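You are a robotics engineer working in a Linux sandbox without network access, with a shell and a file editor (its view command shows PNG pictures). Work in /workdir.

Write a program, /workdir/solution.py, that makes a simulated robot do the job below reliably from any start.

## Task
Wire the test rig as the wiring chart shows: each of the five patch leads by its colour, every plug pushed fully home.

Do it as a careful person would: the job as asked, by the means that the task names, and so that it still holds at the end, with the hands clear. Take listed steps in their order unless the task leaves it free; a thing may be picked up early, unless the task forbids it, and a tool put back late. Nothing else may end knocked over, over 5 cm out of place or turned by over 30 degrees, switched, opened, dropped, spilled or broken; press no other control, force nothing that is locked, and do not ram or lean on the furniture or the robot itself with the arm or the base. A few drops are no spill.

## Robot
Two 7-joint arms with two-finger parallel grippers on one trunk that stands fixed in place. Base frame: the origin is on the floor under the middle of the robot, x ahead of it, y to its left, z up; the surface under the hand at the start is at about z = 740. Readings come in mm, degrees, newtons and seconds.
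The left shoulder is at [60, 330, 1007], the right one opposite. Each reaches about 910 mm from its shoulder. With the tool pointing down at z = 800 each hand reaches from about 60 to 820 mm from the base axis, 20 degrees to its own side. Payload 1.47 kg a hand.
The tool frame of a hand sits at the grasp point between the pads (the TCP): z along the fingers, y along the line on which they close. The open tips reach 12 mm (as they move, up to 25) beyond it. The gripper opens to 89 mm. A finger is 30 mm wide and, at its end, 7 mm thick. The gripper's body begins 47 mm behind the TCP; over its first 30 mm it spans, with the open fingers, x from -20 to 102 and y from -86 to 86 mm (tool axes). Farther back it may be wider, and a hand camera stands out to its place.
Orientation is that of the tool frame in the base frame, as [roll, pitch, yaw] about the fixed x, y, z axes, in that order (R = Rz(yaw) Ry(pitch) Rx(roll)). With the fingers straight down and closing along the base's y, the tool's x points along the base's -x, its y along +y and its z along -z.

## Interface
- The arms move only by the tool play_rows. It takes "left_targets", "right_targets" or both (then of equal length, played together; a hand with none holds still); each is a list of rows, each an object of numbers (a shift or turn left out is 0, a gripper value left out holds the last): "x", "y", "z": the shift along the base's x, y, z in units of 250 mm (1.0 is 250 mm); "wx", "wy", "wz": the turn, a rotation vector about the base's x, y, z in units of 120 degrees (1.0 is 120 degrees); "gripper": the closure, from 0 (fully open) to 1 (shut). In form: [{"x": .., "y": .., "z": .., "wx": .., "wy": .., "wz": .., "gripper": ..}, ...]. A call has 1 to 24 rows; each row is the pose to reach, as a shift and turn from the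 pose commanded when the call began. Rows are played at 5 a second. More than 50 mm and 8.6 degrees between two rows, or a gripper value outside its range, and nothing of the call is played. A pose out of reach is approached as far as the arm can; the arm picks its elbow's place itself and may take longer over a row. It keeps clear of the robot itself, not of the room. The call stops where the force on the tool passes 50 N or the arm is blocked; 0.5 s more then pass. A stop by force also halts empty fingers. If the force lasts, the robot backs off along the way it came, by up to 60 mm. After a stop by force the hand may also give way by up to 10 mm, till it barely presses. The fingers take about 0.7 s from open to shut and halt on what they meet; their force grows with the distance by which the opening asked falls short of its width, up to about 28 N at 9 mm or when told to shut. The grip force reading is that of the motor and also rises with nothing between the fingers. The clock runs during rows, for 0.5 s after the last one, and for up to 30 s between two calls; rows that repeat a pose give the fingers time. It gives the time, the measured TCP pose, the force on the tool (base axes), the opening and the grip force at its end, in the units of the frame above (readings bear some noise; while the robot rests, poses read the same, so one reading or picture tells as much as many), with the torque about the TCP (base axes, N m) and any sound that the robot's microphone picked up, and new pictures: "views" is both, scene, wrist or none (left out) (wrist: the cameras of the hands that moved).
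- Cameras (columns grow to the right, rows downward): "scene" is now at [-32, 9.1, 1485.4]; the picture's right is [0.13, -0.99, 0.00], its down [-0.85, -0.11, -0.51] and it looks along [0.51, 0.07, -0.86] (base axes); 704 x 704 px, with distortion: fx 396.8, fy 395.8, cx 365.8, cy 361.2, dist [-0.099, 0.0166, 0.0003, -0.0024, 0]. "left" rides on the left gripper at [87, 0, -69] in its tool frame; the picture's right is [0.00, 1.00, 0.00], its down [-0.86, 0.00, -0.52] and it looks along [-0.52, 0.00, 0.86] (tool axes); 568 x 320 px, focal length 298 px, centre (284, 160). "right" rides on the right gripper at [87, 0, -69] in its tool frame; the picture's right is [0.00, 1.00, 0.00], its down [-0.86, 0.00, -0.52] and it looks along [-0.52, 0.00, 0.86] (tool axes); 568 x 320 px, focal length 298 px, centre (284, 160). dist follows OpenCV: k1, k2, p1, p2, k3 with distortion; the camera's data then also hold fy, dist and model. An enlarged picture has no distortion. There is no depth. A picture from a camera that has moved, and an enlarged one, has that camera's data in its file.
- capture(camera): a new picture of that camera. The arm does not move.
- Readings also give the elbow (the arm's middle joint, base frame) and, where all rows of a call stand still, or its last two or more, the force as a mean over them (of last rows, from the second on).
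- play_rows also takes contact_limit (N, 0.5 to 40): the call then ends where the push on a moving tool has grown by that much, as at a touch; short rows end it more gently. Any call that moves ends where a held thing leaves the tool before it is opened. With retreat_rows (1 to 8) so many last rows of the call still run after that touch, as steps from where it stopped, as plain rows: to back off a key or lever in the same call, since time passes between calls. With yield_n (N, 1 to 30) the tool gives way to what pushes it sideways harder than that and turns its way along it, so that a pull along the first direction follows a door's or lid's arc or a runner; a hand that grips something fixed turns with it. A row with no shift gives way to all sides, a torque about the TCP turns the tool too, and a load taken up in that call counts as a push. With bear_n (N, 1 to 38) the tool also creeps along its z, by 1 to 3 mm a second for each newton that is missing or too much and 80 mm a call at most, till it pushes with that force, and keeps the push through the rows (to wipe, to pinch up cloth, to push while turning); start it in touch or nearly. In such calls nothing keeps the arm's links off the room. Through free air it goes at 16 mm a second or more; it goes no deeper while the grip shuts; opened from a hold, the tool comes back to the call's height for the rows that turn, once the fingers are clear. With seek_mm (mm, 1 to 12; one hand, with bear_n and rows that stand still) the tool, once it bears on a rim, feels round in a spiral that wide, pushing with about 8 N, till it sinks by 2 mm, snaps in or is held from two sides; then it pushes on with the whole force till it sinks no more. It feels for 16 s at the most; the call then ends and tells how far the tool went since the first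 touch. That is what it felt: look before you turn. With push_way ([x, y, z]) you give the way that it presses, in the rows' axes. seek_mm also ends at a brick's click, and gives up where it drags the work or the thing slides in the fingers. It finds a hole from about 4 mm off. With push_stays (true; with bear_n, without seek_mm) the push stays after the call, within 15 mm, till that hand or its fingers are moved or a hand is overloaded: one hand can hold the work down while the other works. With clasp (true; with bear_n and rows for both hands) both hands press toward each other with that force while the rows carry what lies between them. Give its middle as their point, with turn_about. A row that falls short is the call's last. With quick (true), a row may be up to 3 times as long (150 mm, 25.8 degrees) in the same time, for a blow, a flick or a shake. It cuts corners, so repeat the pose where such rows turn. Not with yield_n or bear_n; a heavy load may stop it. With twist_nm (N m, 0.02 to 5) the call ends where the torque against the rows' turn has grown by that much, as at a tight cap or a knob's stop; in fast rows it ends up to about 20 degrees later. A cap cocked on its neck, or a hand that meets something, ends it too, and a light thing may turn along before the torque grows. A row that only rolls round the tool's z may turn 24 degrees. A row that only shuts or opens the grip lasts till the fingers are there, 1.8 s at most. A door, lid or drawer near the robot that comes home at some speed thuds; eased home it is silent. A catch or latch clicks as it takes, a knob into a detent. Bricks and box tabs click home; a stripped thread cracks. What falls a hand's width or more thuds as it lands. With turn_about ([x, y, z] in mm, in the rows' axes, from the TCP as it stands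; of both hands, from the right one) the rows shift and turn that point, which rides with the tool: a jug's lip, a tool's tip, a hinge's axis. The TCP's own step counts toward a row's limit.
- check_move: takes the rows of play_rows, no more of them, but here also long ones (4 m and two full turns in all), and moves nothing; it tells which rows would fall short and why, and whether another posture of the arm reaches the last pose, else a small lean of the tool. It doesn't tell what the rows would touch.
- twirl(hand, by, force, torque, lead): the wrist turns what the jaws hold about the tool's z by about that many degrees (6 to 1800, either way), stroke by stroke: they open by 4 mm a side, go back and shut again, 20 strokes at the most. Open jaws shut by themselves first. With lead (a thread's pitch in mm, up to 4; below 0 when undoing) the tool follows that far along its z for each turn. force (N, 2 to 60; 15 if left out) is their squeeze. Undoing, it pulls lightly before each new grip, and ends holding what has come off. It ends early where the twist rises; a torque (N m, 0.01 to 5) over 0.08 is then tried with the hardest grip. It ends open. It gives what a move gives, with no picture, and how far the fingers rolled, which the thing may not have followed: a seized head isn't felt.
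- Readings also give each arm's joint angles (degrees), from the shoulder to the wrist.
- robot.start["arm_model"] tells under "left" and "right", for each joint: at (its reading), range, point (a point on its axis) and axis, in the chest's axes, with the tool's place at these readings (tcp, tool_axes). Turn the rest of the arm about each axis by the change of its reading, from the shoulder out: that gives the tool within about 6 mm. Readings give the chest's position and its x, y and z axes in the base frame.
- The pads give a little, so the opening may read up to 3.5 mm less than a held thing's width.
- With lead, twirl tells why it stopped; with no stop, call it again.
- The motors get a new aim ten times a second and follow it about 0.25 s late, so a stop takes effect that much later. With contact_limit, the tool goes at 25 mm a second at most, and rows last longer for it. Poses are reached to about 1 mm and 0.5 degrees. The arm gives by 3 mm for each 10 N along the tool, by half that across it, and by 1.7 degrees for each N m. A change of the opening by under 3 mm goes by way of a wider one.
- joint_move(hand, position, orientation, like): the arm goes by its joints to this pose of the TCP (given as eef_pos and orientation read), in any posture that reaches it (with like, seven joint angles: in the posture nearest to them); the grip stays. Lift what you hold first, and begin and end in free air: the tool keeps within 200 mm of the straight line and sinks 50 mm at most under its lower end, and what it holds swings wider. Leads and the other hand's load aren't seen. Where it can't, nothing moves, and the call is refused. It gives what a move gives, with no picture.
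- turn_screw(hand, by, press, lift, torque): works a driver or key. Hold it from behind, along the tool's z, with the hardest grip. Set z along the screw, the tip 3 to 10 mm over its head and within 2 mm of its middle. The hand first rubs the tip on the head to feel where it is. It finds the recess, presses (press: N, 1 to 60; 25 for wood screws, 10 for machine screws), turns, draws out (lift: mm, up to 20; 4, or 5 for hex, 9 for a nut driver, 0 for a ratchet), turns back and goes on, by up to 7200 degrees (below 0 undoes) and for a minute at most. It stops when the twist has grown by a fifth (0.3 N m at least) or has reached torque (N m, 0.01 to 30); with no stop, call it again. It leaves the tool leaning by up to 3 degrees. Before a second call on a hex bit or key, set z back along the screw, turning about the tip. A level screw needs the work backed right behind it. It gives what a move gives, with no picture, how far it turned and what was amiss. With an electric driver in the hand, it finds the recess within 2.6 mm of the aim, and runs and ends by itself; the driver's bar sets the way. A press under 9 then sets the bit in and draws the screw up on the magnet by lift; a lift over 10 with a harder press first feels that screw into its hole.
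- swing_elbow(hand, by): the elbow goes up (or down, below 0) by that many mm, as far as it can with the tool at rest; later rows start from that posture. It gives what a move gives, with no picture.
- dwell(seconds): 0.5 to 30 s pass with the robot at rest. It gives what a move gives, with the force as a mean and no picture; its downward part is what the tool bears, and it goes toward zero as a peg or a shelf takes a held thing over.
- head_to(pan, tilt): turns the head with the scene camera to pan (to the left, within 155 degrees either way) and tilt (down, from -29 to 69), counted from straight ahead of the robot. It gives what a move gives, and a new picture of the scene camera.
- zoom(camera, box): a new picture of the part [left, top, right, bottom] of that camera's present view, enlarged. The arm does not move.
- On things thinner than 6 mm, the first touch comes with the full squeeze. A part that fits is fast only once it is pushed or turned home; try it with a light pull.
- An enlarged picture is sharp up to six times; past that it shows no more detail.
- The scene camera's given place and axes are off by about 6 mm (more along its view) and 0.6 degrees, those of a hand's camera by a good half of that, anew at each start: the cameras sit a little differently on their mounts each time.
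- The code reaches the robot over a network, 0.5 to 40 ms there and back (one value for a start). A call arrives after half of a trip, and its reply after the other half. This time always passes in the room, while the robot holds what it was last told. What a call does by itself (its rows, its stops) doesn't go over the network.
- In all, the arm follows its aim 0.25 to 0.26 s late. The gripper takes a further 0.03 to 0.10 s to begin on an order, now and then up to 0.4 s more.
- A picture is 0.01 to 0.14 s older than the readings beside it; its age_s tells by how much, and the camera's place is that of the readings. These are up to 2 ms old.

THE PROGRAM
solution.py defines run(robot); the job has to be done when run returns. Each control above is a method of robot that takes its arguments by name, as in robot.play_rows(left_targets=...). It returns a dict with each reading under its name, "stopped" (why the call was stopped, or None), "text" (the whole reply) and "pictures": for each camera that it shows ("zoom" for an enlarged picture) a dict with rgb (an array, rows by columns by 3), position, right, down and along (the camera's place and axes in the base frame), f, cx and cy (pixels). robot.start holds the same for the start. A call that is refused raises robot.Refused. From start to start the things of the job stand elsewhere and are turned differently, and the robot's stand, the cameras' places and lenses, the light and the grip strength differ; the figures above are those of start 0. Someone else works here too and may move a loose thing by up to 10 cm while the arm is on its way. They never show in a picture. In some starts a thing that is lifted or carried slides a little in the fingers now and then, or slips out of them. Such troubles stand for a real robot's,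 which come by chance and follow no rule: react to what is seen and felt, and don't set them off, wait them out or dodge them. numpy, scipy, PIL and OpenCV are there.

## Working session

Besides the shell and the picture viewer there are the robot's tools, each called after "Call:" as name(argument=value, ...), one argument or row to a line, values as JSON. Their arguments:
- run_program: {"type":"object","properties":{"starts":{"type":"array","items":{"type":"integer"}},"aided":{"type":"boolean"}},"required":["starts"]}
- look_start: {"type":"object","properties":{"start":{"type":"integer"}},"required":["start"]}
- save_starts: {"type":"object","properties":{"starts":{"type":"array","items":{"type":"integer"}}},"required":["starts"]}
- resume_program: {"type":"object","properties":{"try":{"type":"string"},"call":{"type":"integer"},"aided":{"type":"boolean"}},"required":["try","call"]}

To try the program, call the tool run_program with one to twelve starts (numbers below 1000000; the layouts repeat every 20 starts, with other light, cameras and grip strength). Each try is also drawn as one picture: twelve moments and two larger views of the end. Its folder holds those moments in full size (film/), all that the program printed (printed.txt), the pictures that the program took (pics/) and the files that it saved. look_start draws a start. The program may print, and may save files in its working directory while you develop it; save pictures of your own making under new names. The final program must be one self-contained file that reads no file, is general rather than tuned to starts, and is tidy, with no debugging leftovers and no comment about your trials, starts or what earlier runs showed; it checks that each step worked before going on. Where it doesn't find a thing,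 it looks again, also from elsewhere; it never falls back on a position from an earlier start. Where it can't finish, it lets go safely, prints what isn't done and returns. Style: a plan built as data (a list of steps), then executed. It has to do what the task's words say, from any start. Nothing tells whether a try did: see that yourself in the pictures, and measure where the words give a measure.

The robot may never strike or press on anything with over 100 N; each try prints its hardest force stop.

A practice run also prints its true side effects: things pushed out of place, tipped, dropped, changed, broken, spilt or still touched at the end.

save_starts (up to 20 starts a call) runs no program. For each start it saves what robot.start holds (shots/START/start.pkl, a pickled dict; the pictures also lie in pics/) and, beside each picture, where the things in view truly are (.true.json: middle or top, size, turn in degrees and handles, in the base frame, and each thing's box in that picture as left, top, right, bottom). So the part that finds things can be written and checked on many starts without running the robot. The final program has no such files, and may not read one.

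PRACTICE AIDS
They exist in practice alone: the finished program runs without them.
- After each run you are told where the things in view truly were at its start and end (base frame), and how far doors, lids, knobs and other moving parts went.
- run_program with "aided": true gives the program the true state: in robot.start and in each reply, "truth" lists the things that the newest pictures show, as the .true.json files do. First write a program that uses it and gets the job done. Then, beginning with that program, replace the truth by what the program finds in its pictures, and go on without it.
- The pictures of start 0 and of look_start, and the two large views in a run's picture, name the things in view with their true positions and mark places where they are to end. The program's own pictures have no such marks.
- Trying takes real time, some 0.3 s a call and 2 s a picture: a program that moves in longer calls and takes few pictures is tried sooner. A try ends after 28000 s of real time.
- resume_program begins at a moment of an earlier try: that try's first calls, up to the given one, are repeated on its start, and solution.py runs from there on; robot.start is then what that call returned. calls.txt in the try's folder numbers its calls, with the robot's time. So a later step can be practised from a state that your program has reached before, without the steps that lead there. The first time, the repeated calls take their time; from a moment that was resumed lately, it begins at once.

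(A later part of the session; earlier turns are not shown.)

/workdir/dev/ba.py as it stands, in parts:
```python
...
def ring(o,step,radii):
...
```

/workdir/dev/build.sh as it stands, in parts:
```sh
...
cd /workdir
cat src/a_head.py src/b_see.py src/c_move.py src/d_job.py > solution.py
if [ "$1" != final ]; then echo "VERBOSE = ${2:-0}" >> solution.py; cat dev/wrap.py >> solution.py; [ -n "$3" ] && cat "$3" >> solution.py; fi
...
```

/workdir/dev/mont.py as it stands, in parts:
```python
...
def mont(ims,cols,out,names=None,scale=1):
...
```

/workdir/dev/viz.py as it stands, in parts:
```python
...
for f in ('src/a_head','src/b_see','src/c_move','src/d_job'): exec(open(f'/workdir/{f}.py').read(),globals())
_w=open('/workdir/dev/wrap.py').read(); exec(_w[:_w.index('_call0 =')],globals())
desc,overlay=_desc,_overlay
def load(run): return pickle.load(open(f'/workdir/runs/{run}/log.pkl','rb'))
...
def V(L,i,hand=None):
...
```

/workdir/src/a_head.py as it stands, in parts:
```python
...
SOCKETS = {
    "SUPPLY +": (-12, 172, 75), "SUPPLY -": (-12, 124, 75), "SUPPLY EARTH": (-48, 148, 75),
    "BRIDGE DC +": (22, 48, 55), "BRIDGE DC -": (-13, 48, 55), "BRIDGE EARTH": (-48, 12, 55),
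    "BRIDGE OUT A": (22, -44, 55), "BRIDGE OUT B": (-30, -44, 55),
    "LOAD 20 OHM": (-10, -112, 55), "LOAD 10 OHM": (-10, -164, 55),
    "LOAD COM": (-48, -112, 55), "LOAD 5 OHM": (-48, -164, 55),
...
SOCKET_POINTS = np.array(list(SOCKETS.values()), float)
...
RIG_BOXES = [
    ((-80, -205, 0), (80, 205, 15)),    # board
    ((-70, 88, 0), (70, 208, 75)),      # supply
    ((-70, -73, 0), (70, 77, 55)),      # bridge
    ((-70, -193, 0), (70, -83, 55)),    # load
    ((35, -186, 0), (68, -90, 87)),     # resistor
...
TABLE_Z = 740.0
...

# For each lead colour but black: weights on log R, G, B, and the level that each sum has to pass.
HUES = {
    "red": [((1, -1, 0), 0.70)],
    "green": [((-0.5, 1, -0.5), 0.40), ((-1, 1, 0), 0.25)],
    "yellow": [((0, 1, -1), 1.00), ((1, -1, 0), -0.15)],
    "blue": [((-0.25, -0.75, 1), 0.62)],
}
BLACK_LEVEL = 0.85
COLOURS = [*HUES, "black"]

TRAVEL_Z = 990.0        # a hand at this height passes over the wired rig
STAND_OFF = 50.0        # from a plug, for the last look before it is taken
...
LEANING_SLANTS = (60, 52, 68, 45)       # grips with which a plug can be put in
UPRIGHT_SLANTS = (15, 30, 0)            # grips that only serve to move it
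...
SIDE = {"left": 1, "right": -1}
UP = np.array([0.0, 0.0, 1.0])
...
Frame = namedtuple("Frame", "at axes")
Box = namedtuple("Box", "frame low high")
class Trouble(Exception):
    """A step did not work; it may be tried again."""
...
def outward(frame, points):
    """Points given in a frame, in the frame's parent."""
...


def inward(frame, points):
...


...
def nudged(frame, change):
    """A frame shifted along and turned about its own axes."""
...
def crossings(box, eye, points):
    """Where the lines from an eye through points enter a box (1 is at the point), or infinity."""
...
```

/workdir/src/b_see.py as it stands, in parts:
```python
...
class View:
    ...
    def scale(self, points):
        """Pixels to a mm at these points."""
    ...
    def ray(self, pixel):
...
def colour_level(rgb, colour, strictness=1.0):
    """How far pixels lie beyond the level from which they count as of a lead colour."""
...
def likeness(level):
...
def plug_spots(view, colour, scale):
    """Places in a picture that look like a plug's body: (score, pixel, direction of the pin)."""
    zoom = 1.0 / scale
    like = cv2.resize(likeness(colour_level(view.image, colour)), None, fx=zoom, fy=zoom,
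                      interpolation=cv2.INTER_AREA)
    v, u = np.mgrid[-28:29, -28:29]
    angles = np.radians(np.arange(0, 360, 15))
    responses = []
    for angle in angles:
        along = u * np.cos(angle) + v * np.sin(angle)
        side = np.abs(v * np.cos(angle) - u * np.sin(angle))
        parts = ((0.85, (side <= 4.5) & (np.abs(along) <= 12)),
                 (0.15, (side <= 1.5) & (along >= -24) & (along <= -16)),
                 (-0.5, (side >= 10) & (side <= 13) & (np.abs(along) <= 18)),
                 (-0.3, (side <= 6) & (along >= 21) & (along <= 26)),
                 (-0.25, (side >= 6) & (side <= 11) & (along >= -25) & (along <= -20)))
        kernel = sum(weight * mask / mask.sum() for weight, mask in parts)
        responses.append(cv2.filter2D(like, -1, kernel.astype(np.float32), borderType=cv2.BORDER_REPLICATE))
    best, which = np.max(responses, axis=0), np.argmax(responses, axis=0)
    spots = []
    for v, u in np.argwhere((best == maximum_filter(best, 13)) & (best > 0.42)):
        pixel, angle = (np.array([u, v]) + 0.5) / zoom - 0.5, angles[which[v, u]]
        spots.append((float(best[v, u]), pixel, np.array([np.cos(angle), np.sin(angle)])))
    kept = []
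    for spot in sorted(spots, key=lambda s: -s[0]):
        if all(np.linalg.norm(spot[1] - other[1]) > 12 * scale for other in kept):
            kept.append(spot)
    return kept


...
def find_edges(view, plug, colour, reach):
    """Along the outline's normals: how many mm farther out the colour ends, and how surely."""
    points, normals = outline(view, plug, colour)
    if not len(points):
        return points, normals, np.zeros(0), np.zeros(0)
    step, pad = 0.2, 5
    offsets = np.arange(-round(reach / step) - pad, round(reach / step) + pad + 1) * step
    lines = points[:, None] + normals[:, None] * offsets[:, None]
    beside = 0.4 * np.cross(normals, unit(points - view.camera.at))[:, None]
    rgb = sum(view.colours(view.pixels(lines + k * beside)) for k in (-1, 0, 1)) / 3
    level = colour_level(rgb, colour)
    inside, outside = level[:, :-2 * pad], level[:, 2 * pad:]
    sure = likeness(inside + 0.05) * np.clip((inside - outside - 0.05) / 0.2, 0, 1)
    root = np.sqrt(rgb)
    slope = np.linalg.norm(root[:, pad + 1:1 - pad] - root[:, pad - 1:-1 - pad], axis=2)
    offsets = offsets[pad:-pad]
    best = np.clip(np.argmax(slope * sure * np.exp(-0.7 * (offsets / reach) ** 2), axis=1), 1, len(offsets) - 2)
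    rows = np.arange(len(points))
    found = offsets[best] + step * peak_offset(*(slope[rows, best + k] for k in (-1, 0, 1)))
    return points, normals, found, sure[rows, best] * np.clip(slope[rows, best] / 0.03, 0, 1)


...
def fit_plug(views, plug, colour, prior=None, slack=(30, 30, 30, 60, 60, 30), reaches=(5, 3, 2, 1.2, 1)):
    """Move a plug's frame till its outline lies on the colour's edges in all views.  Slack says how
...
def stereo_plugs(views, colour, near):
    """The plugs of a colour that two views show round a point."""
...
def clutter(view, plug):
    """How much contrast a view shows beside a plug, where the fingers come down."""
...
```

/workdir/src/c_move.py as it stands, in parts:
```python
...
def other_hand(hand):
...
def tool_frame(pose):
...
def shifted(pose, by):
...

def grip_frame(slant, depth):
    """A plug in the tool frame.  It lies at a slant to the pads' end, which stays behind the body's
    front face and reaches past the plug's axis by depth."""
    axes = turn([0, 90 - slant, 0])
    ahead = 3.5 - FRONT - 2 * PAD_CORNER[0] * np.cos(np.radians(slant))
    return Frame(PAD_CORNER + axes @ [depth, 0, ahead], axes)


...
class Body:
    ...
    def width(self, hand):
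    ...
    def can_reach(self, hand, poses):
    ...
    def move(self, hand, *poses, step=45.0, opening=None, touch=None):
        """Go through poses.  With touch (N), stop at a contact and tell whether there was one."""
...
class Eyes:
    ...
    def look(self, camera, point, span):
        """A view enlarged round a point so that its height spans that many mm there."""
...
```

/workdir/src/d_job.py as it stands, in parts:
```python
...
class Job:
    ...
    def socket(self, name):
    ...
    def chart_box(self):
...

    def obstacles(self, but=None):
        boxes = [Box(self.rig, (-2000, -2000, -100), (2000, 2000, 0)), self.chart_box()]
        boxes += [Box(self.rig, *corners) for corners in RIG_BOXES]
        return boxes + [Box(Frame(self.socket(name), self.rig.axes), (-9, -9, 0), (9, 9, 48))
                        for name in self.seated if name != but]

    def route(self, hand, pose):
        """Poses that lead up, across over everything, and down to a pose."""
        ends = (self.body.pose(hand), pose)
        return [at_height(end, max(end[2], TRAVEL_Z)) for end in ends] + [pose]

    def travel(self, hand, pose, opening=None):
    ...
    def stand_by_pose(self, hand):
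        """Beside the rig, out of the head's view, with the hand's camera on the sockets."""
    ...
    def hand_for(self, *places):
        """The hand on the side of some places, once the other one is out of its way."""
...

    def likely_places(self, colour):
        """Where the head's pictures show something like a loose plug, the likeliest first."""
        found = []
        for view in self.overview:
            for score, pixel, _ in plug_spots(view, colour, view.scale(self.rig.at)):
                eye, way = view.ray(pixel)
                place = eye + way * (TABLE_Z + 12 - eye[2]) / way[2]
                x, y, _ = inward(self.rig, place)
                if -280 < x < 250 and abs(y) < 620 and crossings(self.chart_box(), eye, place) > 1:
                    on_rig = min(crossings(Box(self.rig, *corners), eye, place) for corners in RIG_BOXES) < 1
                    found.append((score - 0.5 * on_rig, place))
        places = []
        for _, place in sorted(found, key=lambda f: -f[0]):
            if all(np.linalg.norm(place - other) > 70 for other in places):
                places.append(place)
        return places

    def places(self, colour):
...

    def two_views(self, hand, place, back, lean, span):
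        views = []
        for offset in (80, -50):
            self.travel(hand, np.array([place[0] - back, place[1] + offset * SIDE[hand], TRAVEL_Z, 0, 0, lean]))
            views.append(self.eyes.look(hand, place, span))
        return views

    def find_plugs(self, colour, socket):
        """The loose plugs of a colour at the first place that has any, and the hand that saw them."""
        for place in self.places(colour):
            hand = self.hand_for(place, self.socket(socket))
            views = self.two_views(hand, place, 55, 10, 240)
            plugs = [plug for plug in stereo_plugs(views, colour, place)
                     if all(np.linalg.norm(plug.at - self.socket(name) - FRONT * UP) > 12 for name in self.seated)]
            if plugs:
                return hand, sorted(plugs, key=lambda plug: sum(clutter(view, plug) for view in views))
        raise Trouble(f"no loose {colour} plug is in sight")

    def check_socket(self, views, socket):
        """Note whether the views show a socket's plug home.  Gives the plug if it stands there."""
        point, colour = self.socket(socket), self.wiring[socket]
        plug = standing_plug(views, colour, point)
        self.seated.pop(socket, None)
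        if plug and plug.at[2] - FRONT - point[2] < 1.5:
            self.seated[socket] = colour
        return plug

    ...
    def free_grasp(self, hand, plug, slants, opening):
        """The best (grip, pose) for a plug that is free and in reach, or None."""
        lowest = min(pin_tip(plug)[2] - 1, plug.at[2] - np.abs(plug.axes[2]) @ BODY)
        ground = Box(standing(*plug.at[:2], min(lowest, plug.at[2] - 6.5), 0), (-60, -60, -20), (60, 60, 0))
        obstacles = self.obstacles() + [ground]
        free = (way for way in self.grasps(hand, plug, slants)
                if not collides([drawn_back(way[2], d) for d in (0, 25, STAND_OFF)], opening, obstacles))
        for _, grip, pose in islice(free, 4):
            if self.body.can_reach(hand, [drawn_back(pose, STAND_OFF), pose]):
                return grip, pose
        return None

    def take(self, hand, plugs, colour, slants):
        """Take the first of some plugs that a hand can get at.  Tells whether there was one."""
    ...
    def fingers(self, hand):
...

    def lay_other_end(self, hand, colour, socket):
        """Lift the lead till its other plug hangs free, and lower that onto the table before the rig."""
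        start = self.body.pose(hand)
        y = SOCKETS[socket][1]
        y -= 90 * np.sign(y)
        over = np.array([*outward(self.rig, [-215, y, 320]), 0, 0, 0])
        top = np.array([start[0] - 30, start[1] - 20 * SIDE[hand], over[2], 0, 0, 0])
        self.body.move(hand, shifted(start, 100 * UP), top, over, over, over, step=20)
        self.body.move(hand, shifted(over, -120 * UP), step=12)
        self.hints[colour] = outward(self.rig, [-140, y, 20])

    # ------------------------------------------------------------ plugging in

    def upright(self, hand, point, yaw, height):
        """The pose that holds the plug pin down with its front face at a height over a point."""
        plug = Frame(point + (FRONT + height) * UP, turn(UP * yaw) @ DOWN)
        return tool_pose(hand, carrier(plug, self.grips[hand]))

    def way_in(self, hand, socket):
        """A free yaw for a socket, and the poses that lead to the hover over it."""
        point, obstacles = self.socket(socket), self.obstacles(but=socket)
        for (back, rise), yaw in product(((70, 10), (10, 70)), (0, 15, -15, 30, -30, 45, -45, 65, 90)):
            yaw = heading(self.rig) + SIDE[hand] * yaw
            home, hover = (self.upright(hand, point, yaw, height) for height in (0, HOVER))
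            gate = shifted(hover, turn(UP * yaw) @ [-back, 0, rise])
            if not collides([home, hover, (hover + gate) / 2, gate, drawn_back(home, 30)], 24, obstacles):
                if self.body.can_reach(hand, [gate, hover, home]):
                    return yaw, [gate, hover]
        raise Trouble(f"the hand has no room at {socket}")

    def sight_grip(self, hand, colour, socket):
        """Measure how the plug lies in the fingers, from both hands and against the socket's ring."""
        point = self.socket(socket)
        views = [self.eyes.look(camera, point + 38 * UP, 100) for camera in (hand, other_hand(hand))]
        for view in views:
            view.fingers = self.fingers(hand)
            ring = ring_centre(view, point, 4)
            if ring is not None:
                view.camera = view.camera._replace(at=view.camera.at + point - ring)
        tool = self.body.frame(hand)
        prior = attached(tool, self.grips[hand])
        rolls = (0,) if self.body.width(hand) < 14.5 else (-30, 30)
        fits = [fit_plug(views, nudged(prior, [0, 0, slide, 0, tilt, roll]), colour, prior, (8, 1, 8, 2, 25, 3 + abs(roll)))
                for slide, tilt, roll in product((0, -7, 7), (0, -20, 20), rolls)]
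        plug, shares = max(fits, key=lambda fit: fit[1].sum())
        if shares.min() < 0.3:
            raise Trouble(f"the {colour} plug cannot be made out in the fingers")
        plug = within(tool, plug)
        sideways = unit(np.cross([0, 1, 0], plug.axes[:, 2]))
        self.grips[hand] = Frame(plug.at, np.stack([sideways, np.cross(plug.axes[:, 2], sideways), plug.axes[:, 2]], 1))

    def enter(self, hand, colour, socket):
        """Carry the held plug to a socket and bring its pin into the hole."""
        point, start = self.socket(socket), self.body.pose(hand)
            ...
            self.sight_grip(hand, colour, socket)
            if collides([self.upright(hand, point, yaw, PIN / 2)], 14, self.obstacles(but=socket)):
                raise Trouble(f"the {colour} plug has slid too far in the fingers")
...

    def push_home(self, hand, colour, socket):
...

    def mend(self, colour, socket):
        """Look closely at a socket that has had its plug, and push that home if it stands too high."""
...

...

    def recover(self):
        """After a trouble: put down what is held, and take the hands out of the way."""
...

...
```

View /workdir/v/a.png

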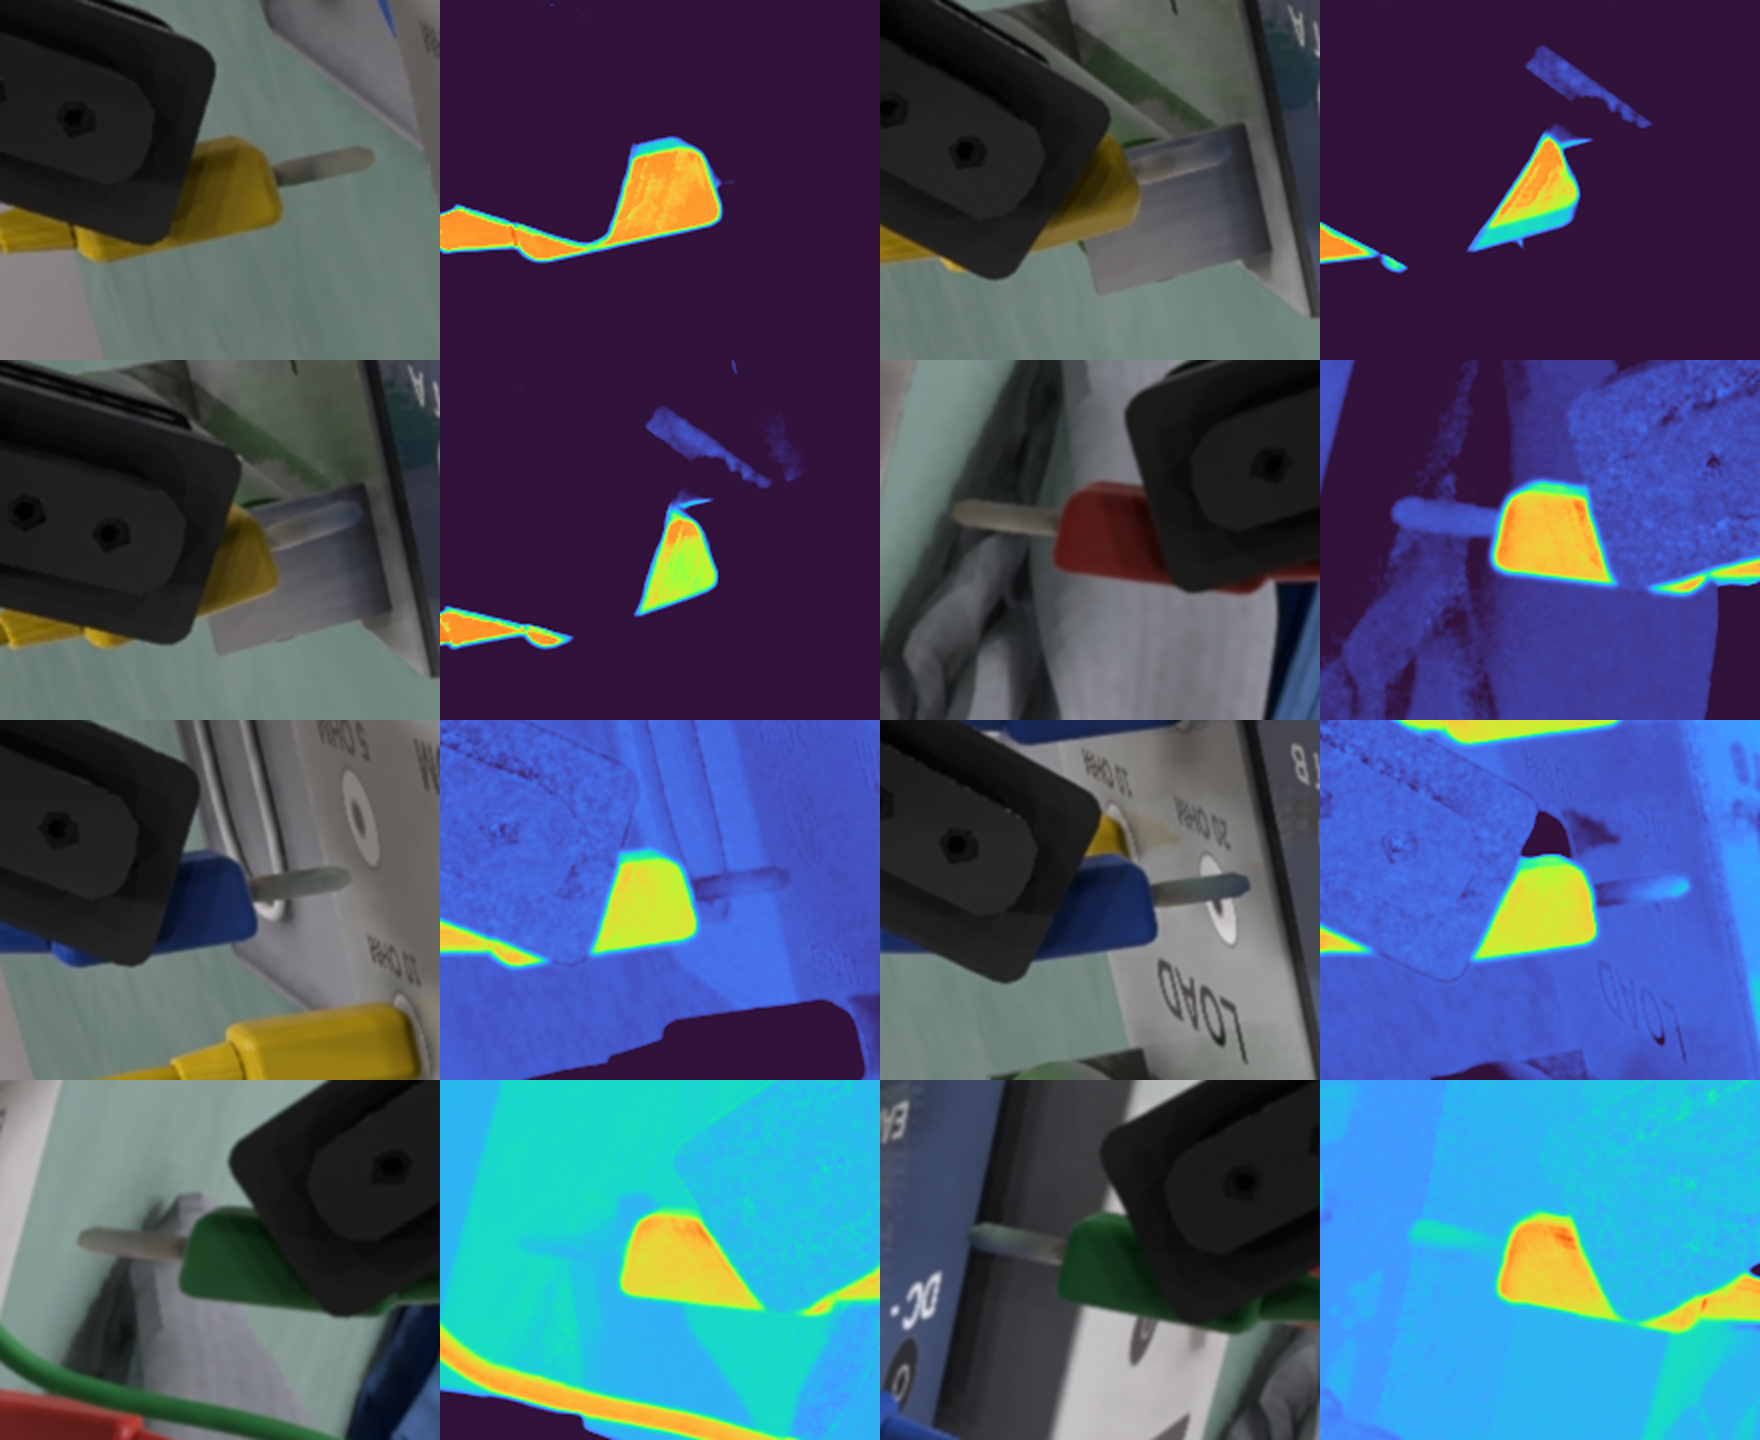

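```bash
cd /workdir; cat > dev/ed.py <<'E'
def sub(path, old, new):
    path={'a':'src/a_head.py','b':'src/b_see.py','c':'src/c_move.py','d':'src/d_job.py','w':'dev/wrap.py'}.get(path,path)
    s=open('/workdir/'+path).read(); assert s.count(old)==1, (path, s.count(old), old); open('/workdir/'+path,'w').write(s.replace(old,new))
def cut(path, start, end, new):
    path={'a':'src/a_head.py','b':'src/b_see.py','c':'src/c_move.py','d':'src/d_job.py','w':'dev/wrap.py'}.get(path,path)
    s=open('/workdir/'+path).read(); a=s.index(start); b=s.index(end,a); open('/workdir/'+path,'w').write(s[:a]+new+s[b:])
E
cd dev; python3 - <<'E'
from ed import *
sub('b',"zoom = 1.0 / scale","zoom = 0.5 / scale")
sub('b',"np.mgrid[-28:29, -28:29]","np.mgrid[-28:29:2, -28:29:2]")
sub('b',"maximum_filter(best, 13)","maximum_filter(best, 7)")
E
cd ..; cat > dev/t9.py <<'E'
from viz import *
L=load(sys.argv[1]); ims=[]
for i in eval(sys.argv[2]):
    v=V(L,i); rig=Frame(*L[i][3]['rig']); im=L[i][1]['rgb'].copy()
    for col in COLOURS:
        t=time.time(); S=plug_spots(v,col,v.scale(rig.at))
        for sc,px,way in S:
            eye,d=v.ray(px); pl=inward(rig,eye+d*(752-eye[2])/d[2])
            c=dict(red=(255,0,0),green=(0,255,0),blue=(0,100,255),yellow=(255,255,0),black=(255,0,255))[col]
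            cv2.line(im,tuple(px.astype(int)),tuple((px+way*25).astype(int)),c,1); cv2.putText(im,'%.2f'%sc,tuple((px+[5,0]).astype(int)),0,.4,c,1)
        print(i,col,len(S),round(time.time()-t,2))
    ims.append(im)
mont(ims,2,'v/a.png',scale=1.3)
E
python3 dev/t9.py 009_start0 "[13,14]"
```

```text
13 red 5 0.57
13 green 7 0.44
13 yellow 2 0.35
13 blue 1 0.38
13 black 42 0.4
14 red 0 0.36
14 green 6 0.41
14 yellow 2 0.42
14 blue 2 0.39
14 black 40 0.44
```

View /workdir/v/a.png

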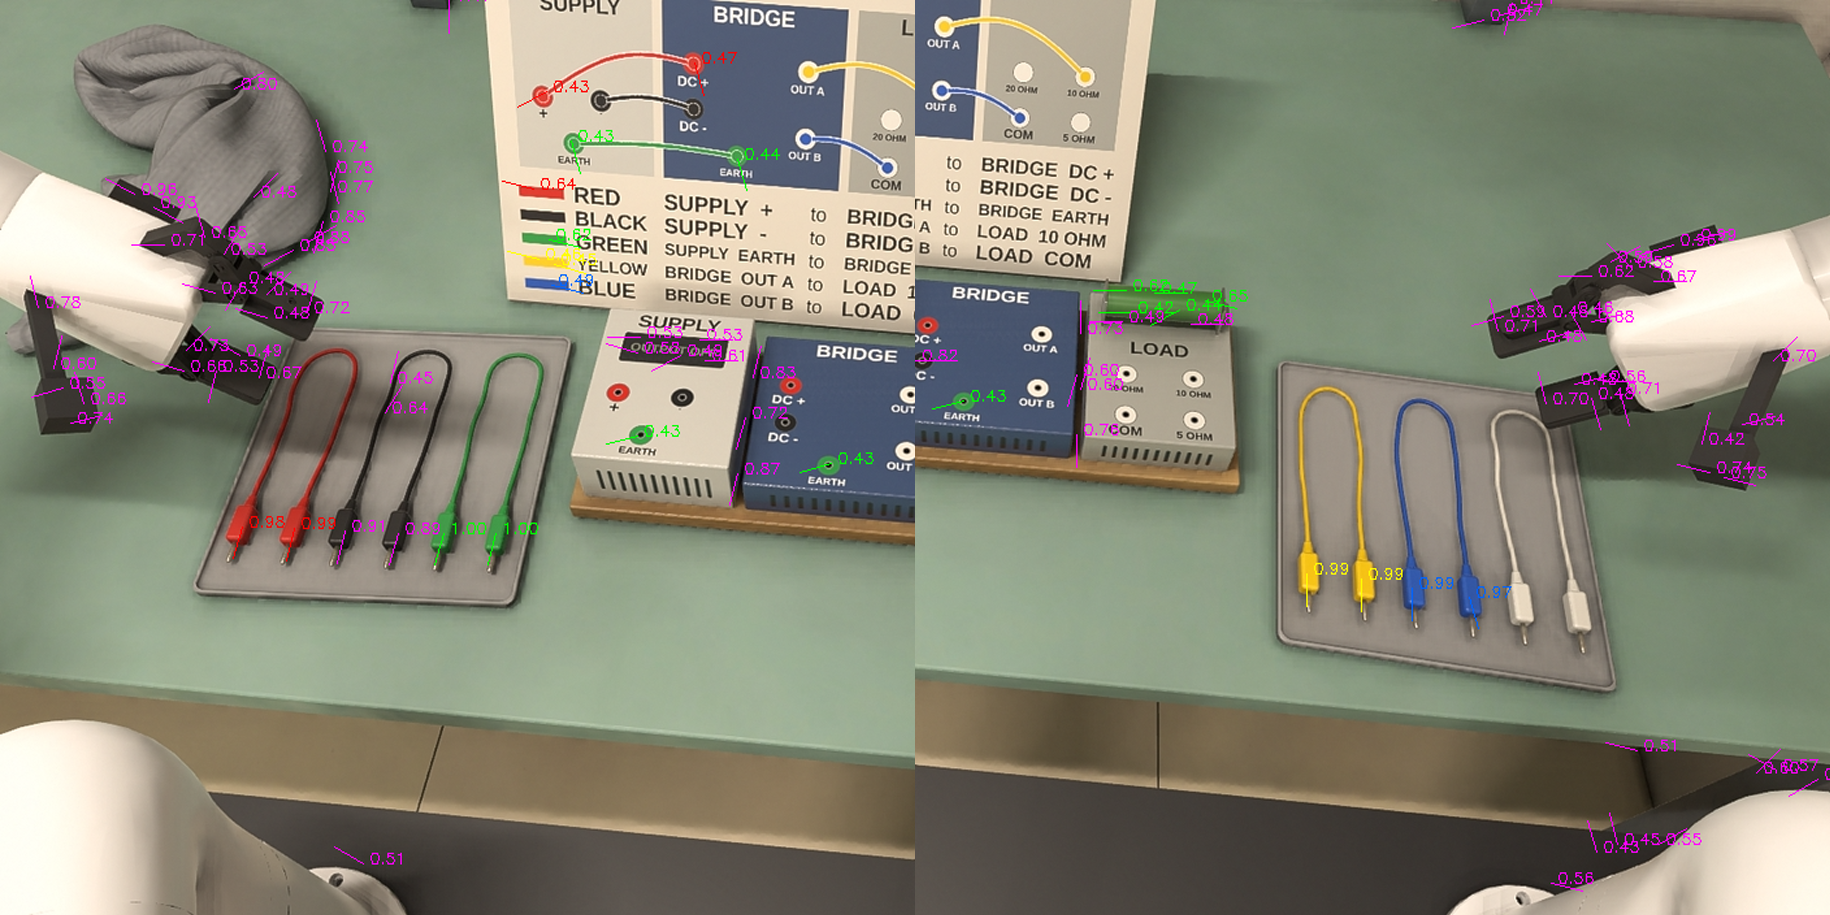

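```bash
cd /workdir/dev; python3 - <<'E'
from ed import *
cut('b',"    level = colour_level(rgb, colour)\n    inside","    rows = np.arange(len(points))",'''    level = colour_level(rgb, colour, PALEST[colour])
    inside, outside = level[:, :-2 * pad], level[:, 2 * pad:]
    sure = likeness(inside) * np.clip((inside - outside - 0.05) / 0.2, 0, 1)
    root = np.sqrt(rgb)
    slope = np.linalg.norm(root[:, pad + 1:1 - pad] - root[:, pad - 1:-1 - pad], axis=2)
    offsets = offsets[pad:-pad]
    score = slope * sure * (1 - 0.7 * likeness(outside)) * np.exp(-0.7 * (offsets / reach) ** 2)
    best = np.clip(np.argmax(score, axis=1), 1, len(offsets) - 2)
''')
sub('a','''COLOURS = [*HUES, "black"]
''','''COLOURS = [*HUES, "black"]
PALEST = {"red": 0.6, "green": 0.7, "yellow": 0.5, "blue": 0.75, "black": 0.9}     # share of it at a plug's edge
''')
sub('a','''
# For each lead colour but black''','''HAND_BOUNDS = ((-45, -90, -300), (110, 90, 30))

# For each lead colour but black''')
sub('c','''def grip_frame(''','''def eased(start, end, count):
    """Poses from one to another, with a gentle start and end."""
    return [start + (end - start) * (1 - np.cos(np.pi * k / count)) / 2 for k in range(1, count + 1)]


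def grip_frame(''')
cut('d',"    def likely_places","        places = []",'''    def likely_places(self, colour):
        """Where the head's pictures show something like a loose plug, the likeliest first."""
        doubtful = ([Box(self.rig, *corners) for corners in RIG_BOXES]
                    + [Box(tool_frame(self.stand_by_pose(hand)), *HAND_BOUNDS) for hand in SIDE])
        found = []
        for view in self.overview:
            for score, pixel, _ in plug_spots(view, colour, view.scale(self.rig.at)):
                eye, way = view.ray(pixel)
                place = eye + way * (TABLE_Z + 12 - eye[2]) / way[2]
                x, y, _ = inward(self.rig, place)
                if -280 < x < 200 and abs(y) < 600 and crossings(self.chart_box(), eye, place) > 1:
                    found.append((score - 0.5 * any(crossings(box, eye, place) < 1 for box in doubtful), place))
''')
cut('d',"    def two_views","    def check_socket",'''    def two_views(self, hand, place, back, lean, span):
        """A place as a hand sees it from two sides, or no views if it is out of reach."""
        poses = [np.array([place[0] - back, place[1] + y * SIDE[hand], TRAVEL_Z, 0, 0, lean]) for y in (80, -50)]
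        views = []
        for pose in poses if self.body.can_reach(hand, poses) else []:
            self.travel(hand, pose, 89)
            views.append(self.eyes.look(hand, place, span))
            views[-1].fingers = self.fingers(hand)
        return views

    def loose(self, plug):
        """Whether a plug is neither one that stands in a socket nor just a socket's ring."""
        gaps = np.linalg.norm(outward(self.rig, SOCKET_POINTS) + 8 * UP - plug.at, axis=1)
        return abs(plug.axes[2, 2]) < 0.6 or gaps.min() > 18

    def find_plugs(self, colour, socket):
        """The loose plugs of a colour at the first place that has any, and the hand that saw them."""
        for place in self.places(colour):
            hand = self.hand_for(place, self.socket(socket))
            views = self.two_views(hand, place, 55, 10, 240)
            plugs = list(filter(self.loose, stereo_plugs(views, colour, place))) if views else []
            if plugs:
                break
        return hand, sorted(plugs, key=lambda plug: sum(clutter(view, plug) for view in views))

''')
cut('d',"    def lay_other_end","    # ------------------------------------------------------------ plugging in",'''    def lay_other_end(self, hand, colour, socket):
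        """Lift the lead till its other plug hangs free, and lower that onto the table before the rig."""
        start = self.body.pose(hand)
        y = SOCKETS[socket][1] - 110 * np.sign(SOCKETS[socket][1])
        lean = self.upright(hand, self.rig.at, 0, 0)[5] + 30
        over = np.array([*outward(self.rig, [-230, y, 350]), 0, 0, lean])
        top = np.array([start[0] - 70, start[1], *over[2:]])
        self.body.move(hand, shifted(start, 20 * UP), *eased(shifted(start, 20 * UP), top, 21))
        self.body.move(hand, *eased(top, over, 15))
        self.body.move(hand, *eased(over, shifted(over, -150 * UP), 16))
        self.hints[colour] = outward(self.rig, [-150, y, 20])

''')
cut('d',"    def mend","    def recover",'''    def examine(self, socket):
        """Look closely at a socket.  Gives the hand that looked, and the plug if it stands there."""
        point = self.socket(socket)
        hand = self.hand_for(point)
        views = self.two_views(hand, point + 20 * UP, 110, -5, 90)
        return hand, views and self.check_socket(views, socket)

    def lay_again(self, colour, socket):
        """Draw a lead's plug out of its socket, to bring the other end within reach."""
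        hand, plug = self.examine(socket)
        if plug and self.take(hand, [plug], colour, LEANING_SLANTS):
            self.seated.pop(socket, None)
            self.body.move(hand, shifted(self.body.pose(hand), 25 * UP), step=4)
            self.lay_other_end(hand, colour, socket)
            self.enter(hand, colour, socket)
            self.push_home(hand, colour, socket)

    def fetch(self, colour, socket):
        """Take a loose plug so that it can be put in, and give the hand that holds it."""
        hand, plugs = self.find_plugs(colour, socket)
        for slants, hand in product((LEANING_SLANTS, UPRIGHT_SLANTS), (hand, other_hand(hand))):
            if self.take(hand, plugs, colour, slants):
                if slants == LEANING_SLANTS:
                    return hand
                raise Trouble(f"the {colour} plug has to be laid down afresh")
        for other in [name for name in self.seated if self.seated[name] == colour]:
            self.lay_again(colour, other)
        raise Trouble(f"no loose {colour} plug was within reach")

    def connect(self, colour, socket):
        if socket in self.entered:
            hand, plug = self.examine(socket)
            if socket not in self.seated and plug and self.take(hand, [plug], colour, LEANING_SLANTS):
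                self.push_home(hand, colour, socket)
        if socket not in self.seated:
            hand = self.fetch(colour, socket)
            if colour not in self.seated.values():
                self.lay_other_end(hand, colour, socket)
            self.enter(hand, colour, socket)
            self.push_home(hand, colour, socket)

''')
cut('d',"    def obstacles","    def route",'''    def obstacles(self, plug_at):
        """What a hand has to keep off while it works on the plug at a point."""
        boxes = [Box(self.rig, (-2000, -2000, -100), (2000, 2000, 0)), self.chart_box()]
        boxes += [Box(self.rig, *corners) for corners in RIG_BOXES]
        return boxes + [Box(Frame(point, self.rig.axes), (-9, -9, 0), (9, 9, 48)) for point in map(self.socket, self.seated)
                        if np.linalg.norm((point - plug_at)[:2]) > 5]

''')
sub('d',"obstacles = self.obstacles() + [ground]","obstacles = self.obstacles(plug.at) + [ground]")
sub('d',"point, obstacles = self.socket(socket), self.obstacles(but=socket)","point = self.socket(socket)\n        obstacles = self.obstacles(point)")
sub('d',"14, self.obstacles(but=socket)","14, self.obstacles(point)")
sub('d',"point[2] < 1.5","point[2] < 2")
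sub('d',"rolls = (0,) if self.body.width(hand) < 14.5 else (-30, 30)","rolls = (0,) if self.body.width(hand) < 14.5 else (-35, 35)")
sub('d','''        fits = [fit_plug(views, nudged(prior, [0, 0, slide, 0, tilt, roll]), colour, prior, (8, 1, 8, 2, 25, 3 + abs(roll)))
''','''        fits = [fit_plug(views, nudged(prior, [0, 0, slide, 0, tilt, 0]), colour, prior, (8, 1, 8, 2, 25, 3), roll)
''')
E
grep -n "prior = prior or plug" -B5 -A18 ../src/b_see.py | head -5
```

```text
256-
257-def fit_plug(views, plug, colour, prior=None, slack=(30, 30, 30, 60, 60, 30), reaches=(5, 3, 2, 1.2, 1)):
258-    """Move a plug's frame till its outline lies on the colour's edges in all views.  Slack says how
259-    far it may be from the prior, along and about the prior's axes.  Also gives each view's share
260-    of the outline that fits."""
```

```bash
cd /workdir; ls; ls dev src; wc -l src/*; cat src/a_head.py
```

```text
dev
pics
runs
shots
solution.py
src
start0
v
dev:
ba.py
base.py
build.sh
ch.py
col.py
e1.py
e2.py
e3.py
eR.py
ed.py
mont.py
o.py
resume.py
t1.py
t2.py
t3.py
t4.py
t5.py
t6.py
t7.py
t8.py
t9.py
tri.py
viz.py
wrap.py

src:
a_head.py
b_see.py
c_move.py
d_job.py
  186 src/a_head.py
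  317 src/b_see.py
  192 src/c_move.py
  471 src/d_job.py
 1166 total
"""Wire the test rig as its chart shows.

The head camera finds the rig and reads the chart.  Each plug is measured with a hand camera,
taken with a leaning grip so that it can be turned pin down, aimed by sight and pushed till it
snaps home.  While the first plug of a lead is carried, the second one hangs from it and is laid
on the free table in front of the rig, where it is picked up next.

Units are mm, degrees and newtons.  A hand's pose is [x, y, z, yaw, roll, lean]: at zero angles the
fingers point down with the camera toward the robot, and a positive lean tips the wrist away from
the camera's side.
"""
from collections import namedtuple
from contextlib import suppress
from functools import lru_cache
from itertools import islice, product

import cv2
import numpy as np
from scipy.ndimage import maximum_filter
from scipy.optimize import least_squares
from scipy.signal import fftconvolve
from scipy.spatial.transform import Rotation

# The rig in its own frame: from the middle of its foot, x to its back, y to the supply's end.
SOCKETS = {
    "SUPPLY +": (-12, 172, 75), "SUPPLY -": (-12, 124, 75), "SUPPLY EARTH": (-48, 148, 75),
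    "BRIDGE DC +": (22, 48, 55), "BRIDGE DC -": (-13, 48, 55), "BRIDGE EARTH": (-48, 12, 55),
    "BRIDGE OUT A": (22, -44, 55), "BRIDGE OUT B": (-30, -44, 55),
    "LOAD 20 OHM": (-10, -112, 55), "LOAD 10 OHM": (-10, -164, 55),
    "LOAD COM": (-48, -112, 55), "LOAD 5 OHM": (-48, -164, 55),
}
SOCKET_POINTS = np.array(list(SOCKETS.values()), float)
RING_RADIUS = 7.9
RIG_BOXES = [
    ((-80, -205, 0), (80, 205, 15)),    # board
    ((-70, 88, 0), (70, 208, 75)),      # supply
    ((-70, -73, 0), (70, 77, 55)),      # bridge
    ((-70, -193, 0), (70, -83, 55)),    # load
    ((35, -186, 0), (68, -90, 87)),     # resistor
]
GREY_SPOTS = np.array([(x, -138, 55) for x in (-55, -45, -35, -15, -5)]
                      + [(x, y, 55) for x in (-15, 0, 15) for y in (-92, -184)], float)
TABLE_Z = 740.0

# The chart in its own frame: from the middle of its foot, x to its back.  Its diagram repeats
# the rig's sockets at nearly full size.
CHART_LEAN, CHART_HALF_WIDTH, CHART_HEIGHT = 28.0, 213.0, 306.0
CHART_UP = np.array([np.sin(np.radians(CHART_LEAN)), 0, np.cos(np.radians(CHART_LEAN))])
CHART_DOTS = (np.outer(0.99 * SOCKET_POINTS[:, 0] + 188, CHART_UP)
              + np.outer(0.98 * SOCKET_POINTS[:, 1], [0, 1, 0]))

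# A plug in its own frame: from the middle of its body, z along the pin.
FRONT, PIN = 15.0, 16.0                 # z of the body's front face, and the pin's length
BODY = np.array([6.2, 6.2, 14.6])       # half sizes of the body's outline
ROUNDING = 2.5
BOOT = ((-16.5, 3.9), (-23.5, 2.8))     # z and radius at two places of the cone behind the body

# The gripper in the tool frame, with a margin.  The fingers' y counts from the pad's face.
PAD_CORNER = np.array([-15.3, 0.0, 25.0])
FINGER_BOXES = [
    ((-15.3, 0, -17), (15.3, 7, 25)),
    ((-9.5, 7, -20), (9.5, 13.5, 17.5)),
    ((-14, 0, -47), (14, 22, -17)),
]
HAND_BOXES = [
    ((-18, -69, -65), (18, 69, -36)),       # knuckles
    ((-29, -57, -90), (29, 57, -44)),       # body
    ((-41, -57, -150), (41, 57, -90)),
    ((72, -19, -100), (108, 19, -62)),      # camera
    ((35, -15, -128), (80, 15, -82)),
    ((-55, -55, -295), (55, 55, -150)),     # wrist
]
HAND_BOUNDS = ((-45, -90, -300), (110, 90, 30))

# For each lead colour but black: weights on log R, G, B, and the level that each sum has to pass.
HUES = {
    "red": [((1, -1, 0), 0.70)],
    "green": [((-0.5, 1, -0.5), 0.40), ((-1, 1, 0), 0.25)],
    "yellow": [((0, 1, -1), 1.00), ((1, -1, 0), -0.15)],
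    "blue": [((-0.25, -0.75, 1), 0.62)],
}
BLACK_LEVEL = 0.85
COLOURS = [*HUES, "black"]
PALEST = {"red": 0.6, "green": 0.7, "yellow": 0.5, "blue": 0.75, "black": 0.9}     # share of it at a plug's edge

TRAVEL_Z = 990.0        # a hand at this height passes over the wired rig
STAND_OFF = 50.0        # from a plug, for the last look before it is taken
HOVER = PIN + 18.0      # of a plug's front face over its socket, for aiming

# For the left hand, mirrored for the right: a point of the rig, the distance, and yaw, roll, lean.
CALIBRATION_VIEWS = [((-15, 110, 60), 270, (70, 0, 25)), ((-15, 70, 60), 250, (0, 0, 12)),
                     ((-15, 10, 55), 210, (0, 0, -25))]
LEANING_SLANTS = (60, 52, 68, 45)       # grips with which a plug can be put in
UPRIGHT_SLANTS = (15, 30, 0)            # grips that only serve to move it
AIMS = [(0, 0), (0, 0), (1.5, 0), (-1.5, 0), (0, 1.5), (0, -1.5)]       # from the middle of a socket
EASY_POSTURE = [40, -40, -35, 135, -25, 90, -150]

SIDE = {"left": 1, "right": -1}
UP = np.array([0.0, 0.0, 1.0])
DOWN = np.diag([-1.0, 1.0, -1.0])

Frame = namedtuple("Frame", "at axes")
Box = namedtuple("Box", "frame low high")


class Trouble(Exception):
    """A step did not work; it may be tried again."""


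# ---------------------------------------------------------------- geometry

def unit(v):
    return v / np.linalg.norm(v, axis=-1, keepdims=True)


def turn(vector):
    return Rotation.from_rotvec(np.asarray(vector, float), degrees=True).as_matrix()


def standing(x, y, z, yaw):
    return Frame(np.array([x, y, z], float), turn(UP * yaw))


def heading(frame):
    return np.degrees(np.arctan2(frame.axes[1, 0], frame.axes[0, 0]))


def outward(frame, points):
    """Points given in a frame, in the frame's parent."""
    return np.asarray(points, float) @ frame.axes.T + frame.at


def inward(frame, points):
    return (np.asarray(points, float) - frame.at) @ frame.axes


def within(frame, other):
    """Another frame, as seen from a frame."""
    return Frame(inward(frame, other.at), frame.axes.T @ other.axes)


def attached(frame, local):
    return Frame(outward(frame, local.at), frame.axes @ local.axes)


def nudged(frame, change):
    """A frame shifted along and turned about its own axes."""
    return attached(frame, Frame(np.asarray(change[:3], float), turn(change[3:])))


def carrier(frame, local):
    """The frame from which a frame is seen as local."""
    axes = frame.axes @ local.axes.T
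    return Frame(frame.at - axes @ local.at, axes)


def along(at, axis):
    """A frame with its z along an axis and its x as far up as it can be."""
    level = unit(np.cross(axis, UP - [1e-3, 0, 0]))
    return Frame(at, np.stack([np.cross(level, axis), level, axis], 1))


def angle_between(a, b):
    return np.degrees(np.arccos(np.clip(a @ b, -1, 1)))


def pin_tip(plug):
    return outward(plug, [0, 0, FRONT + PIN])


def closest_point(rays):
    """The point nearest to rays (origin, direction), and by how much it misses them."""
    across = [np.eye(3) - np.outer(d, d) for _, d in rays]
    point = np.linalg.solve(sum(across), sum(a @ o for a, (o, _) in zip(across, rays)))
    return point, max(np.linalg.norm(a @ (point - o)) for a, (o, _) in zip(across, rays))


def crossings(box, eye, points):
    """Where the lines from an eye through points enter a box (1 is at the point), or infinity."""
    start = inward(box.frame, eye)
    ways = inward(box.frame, points) - start + 1e-9
    ends = np.stack([(box.low - start) / ways, (box.high - start) / ways])
    enter, leave = ends.min(axis=0).max(axis=-1), ends.max(axis=0).min(axis=-1)
    return np.where((enter < leave) & (leave > 0), enter, np.inf)
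```

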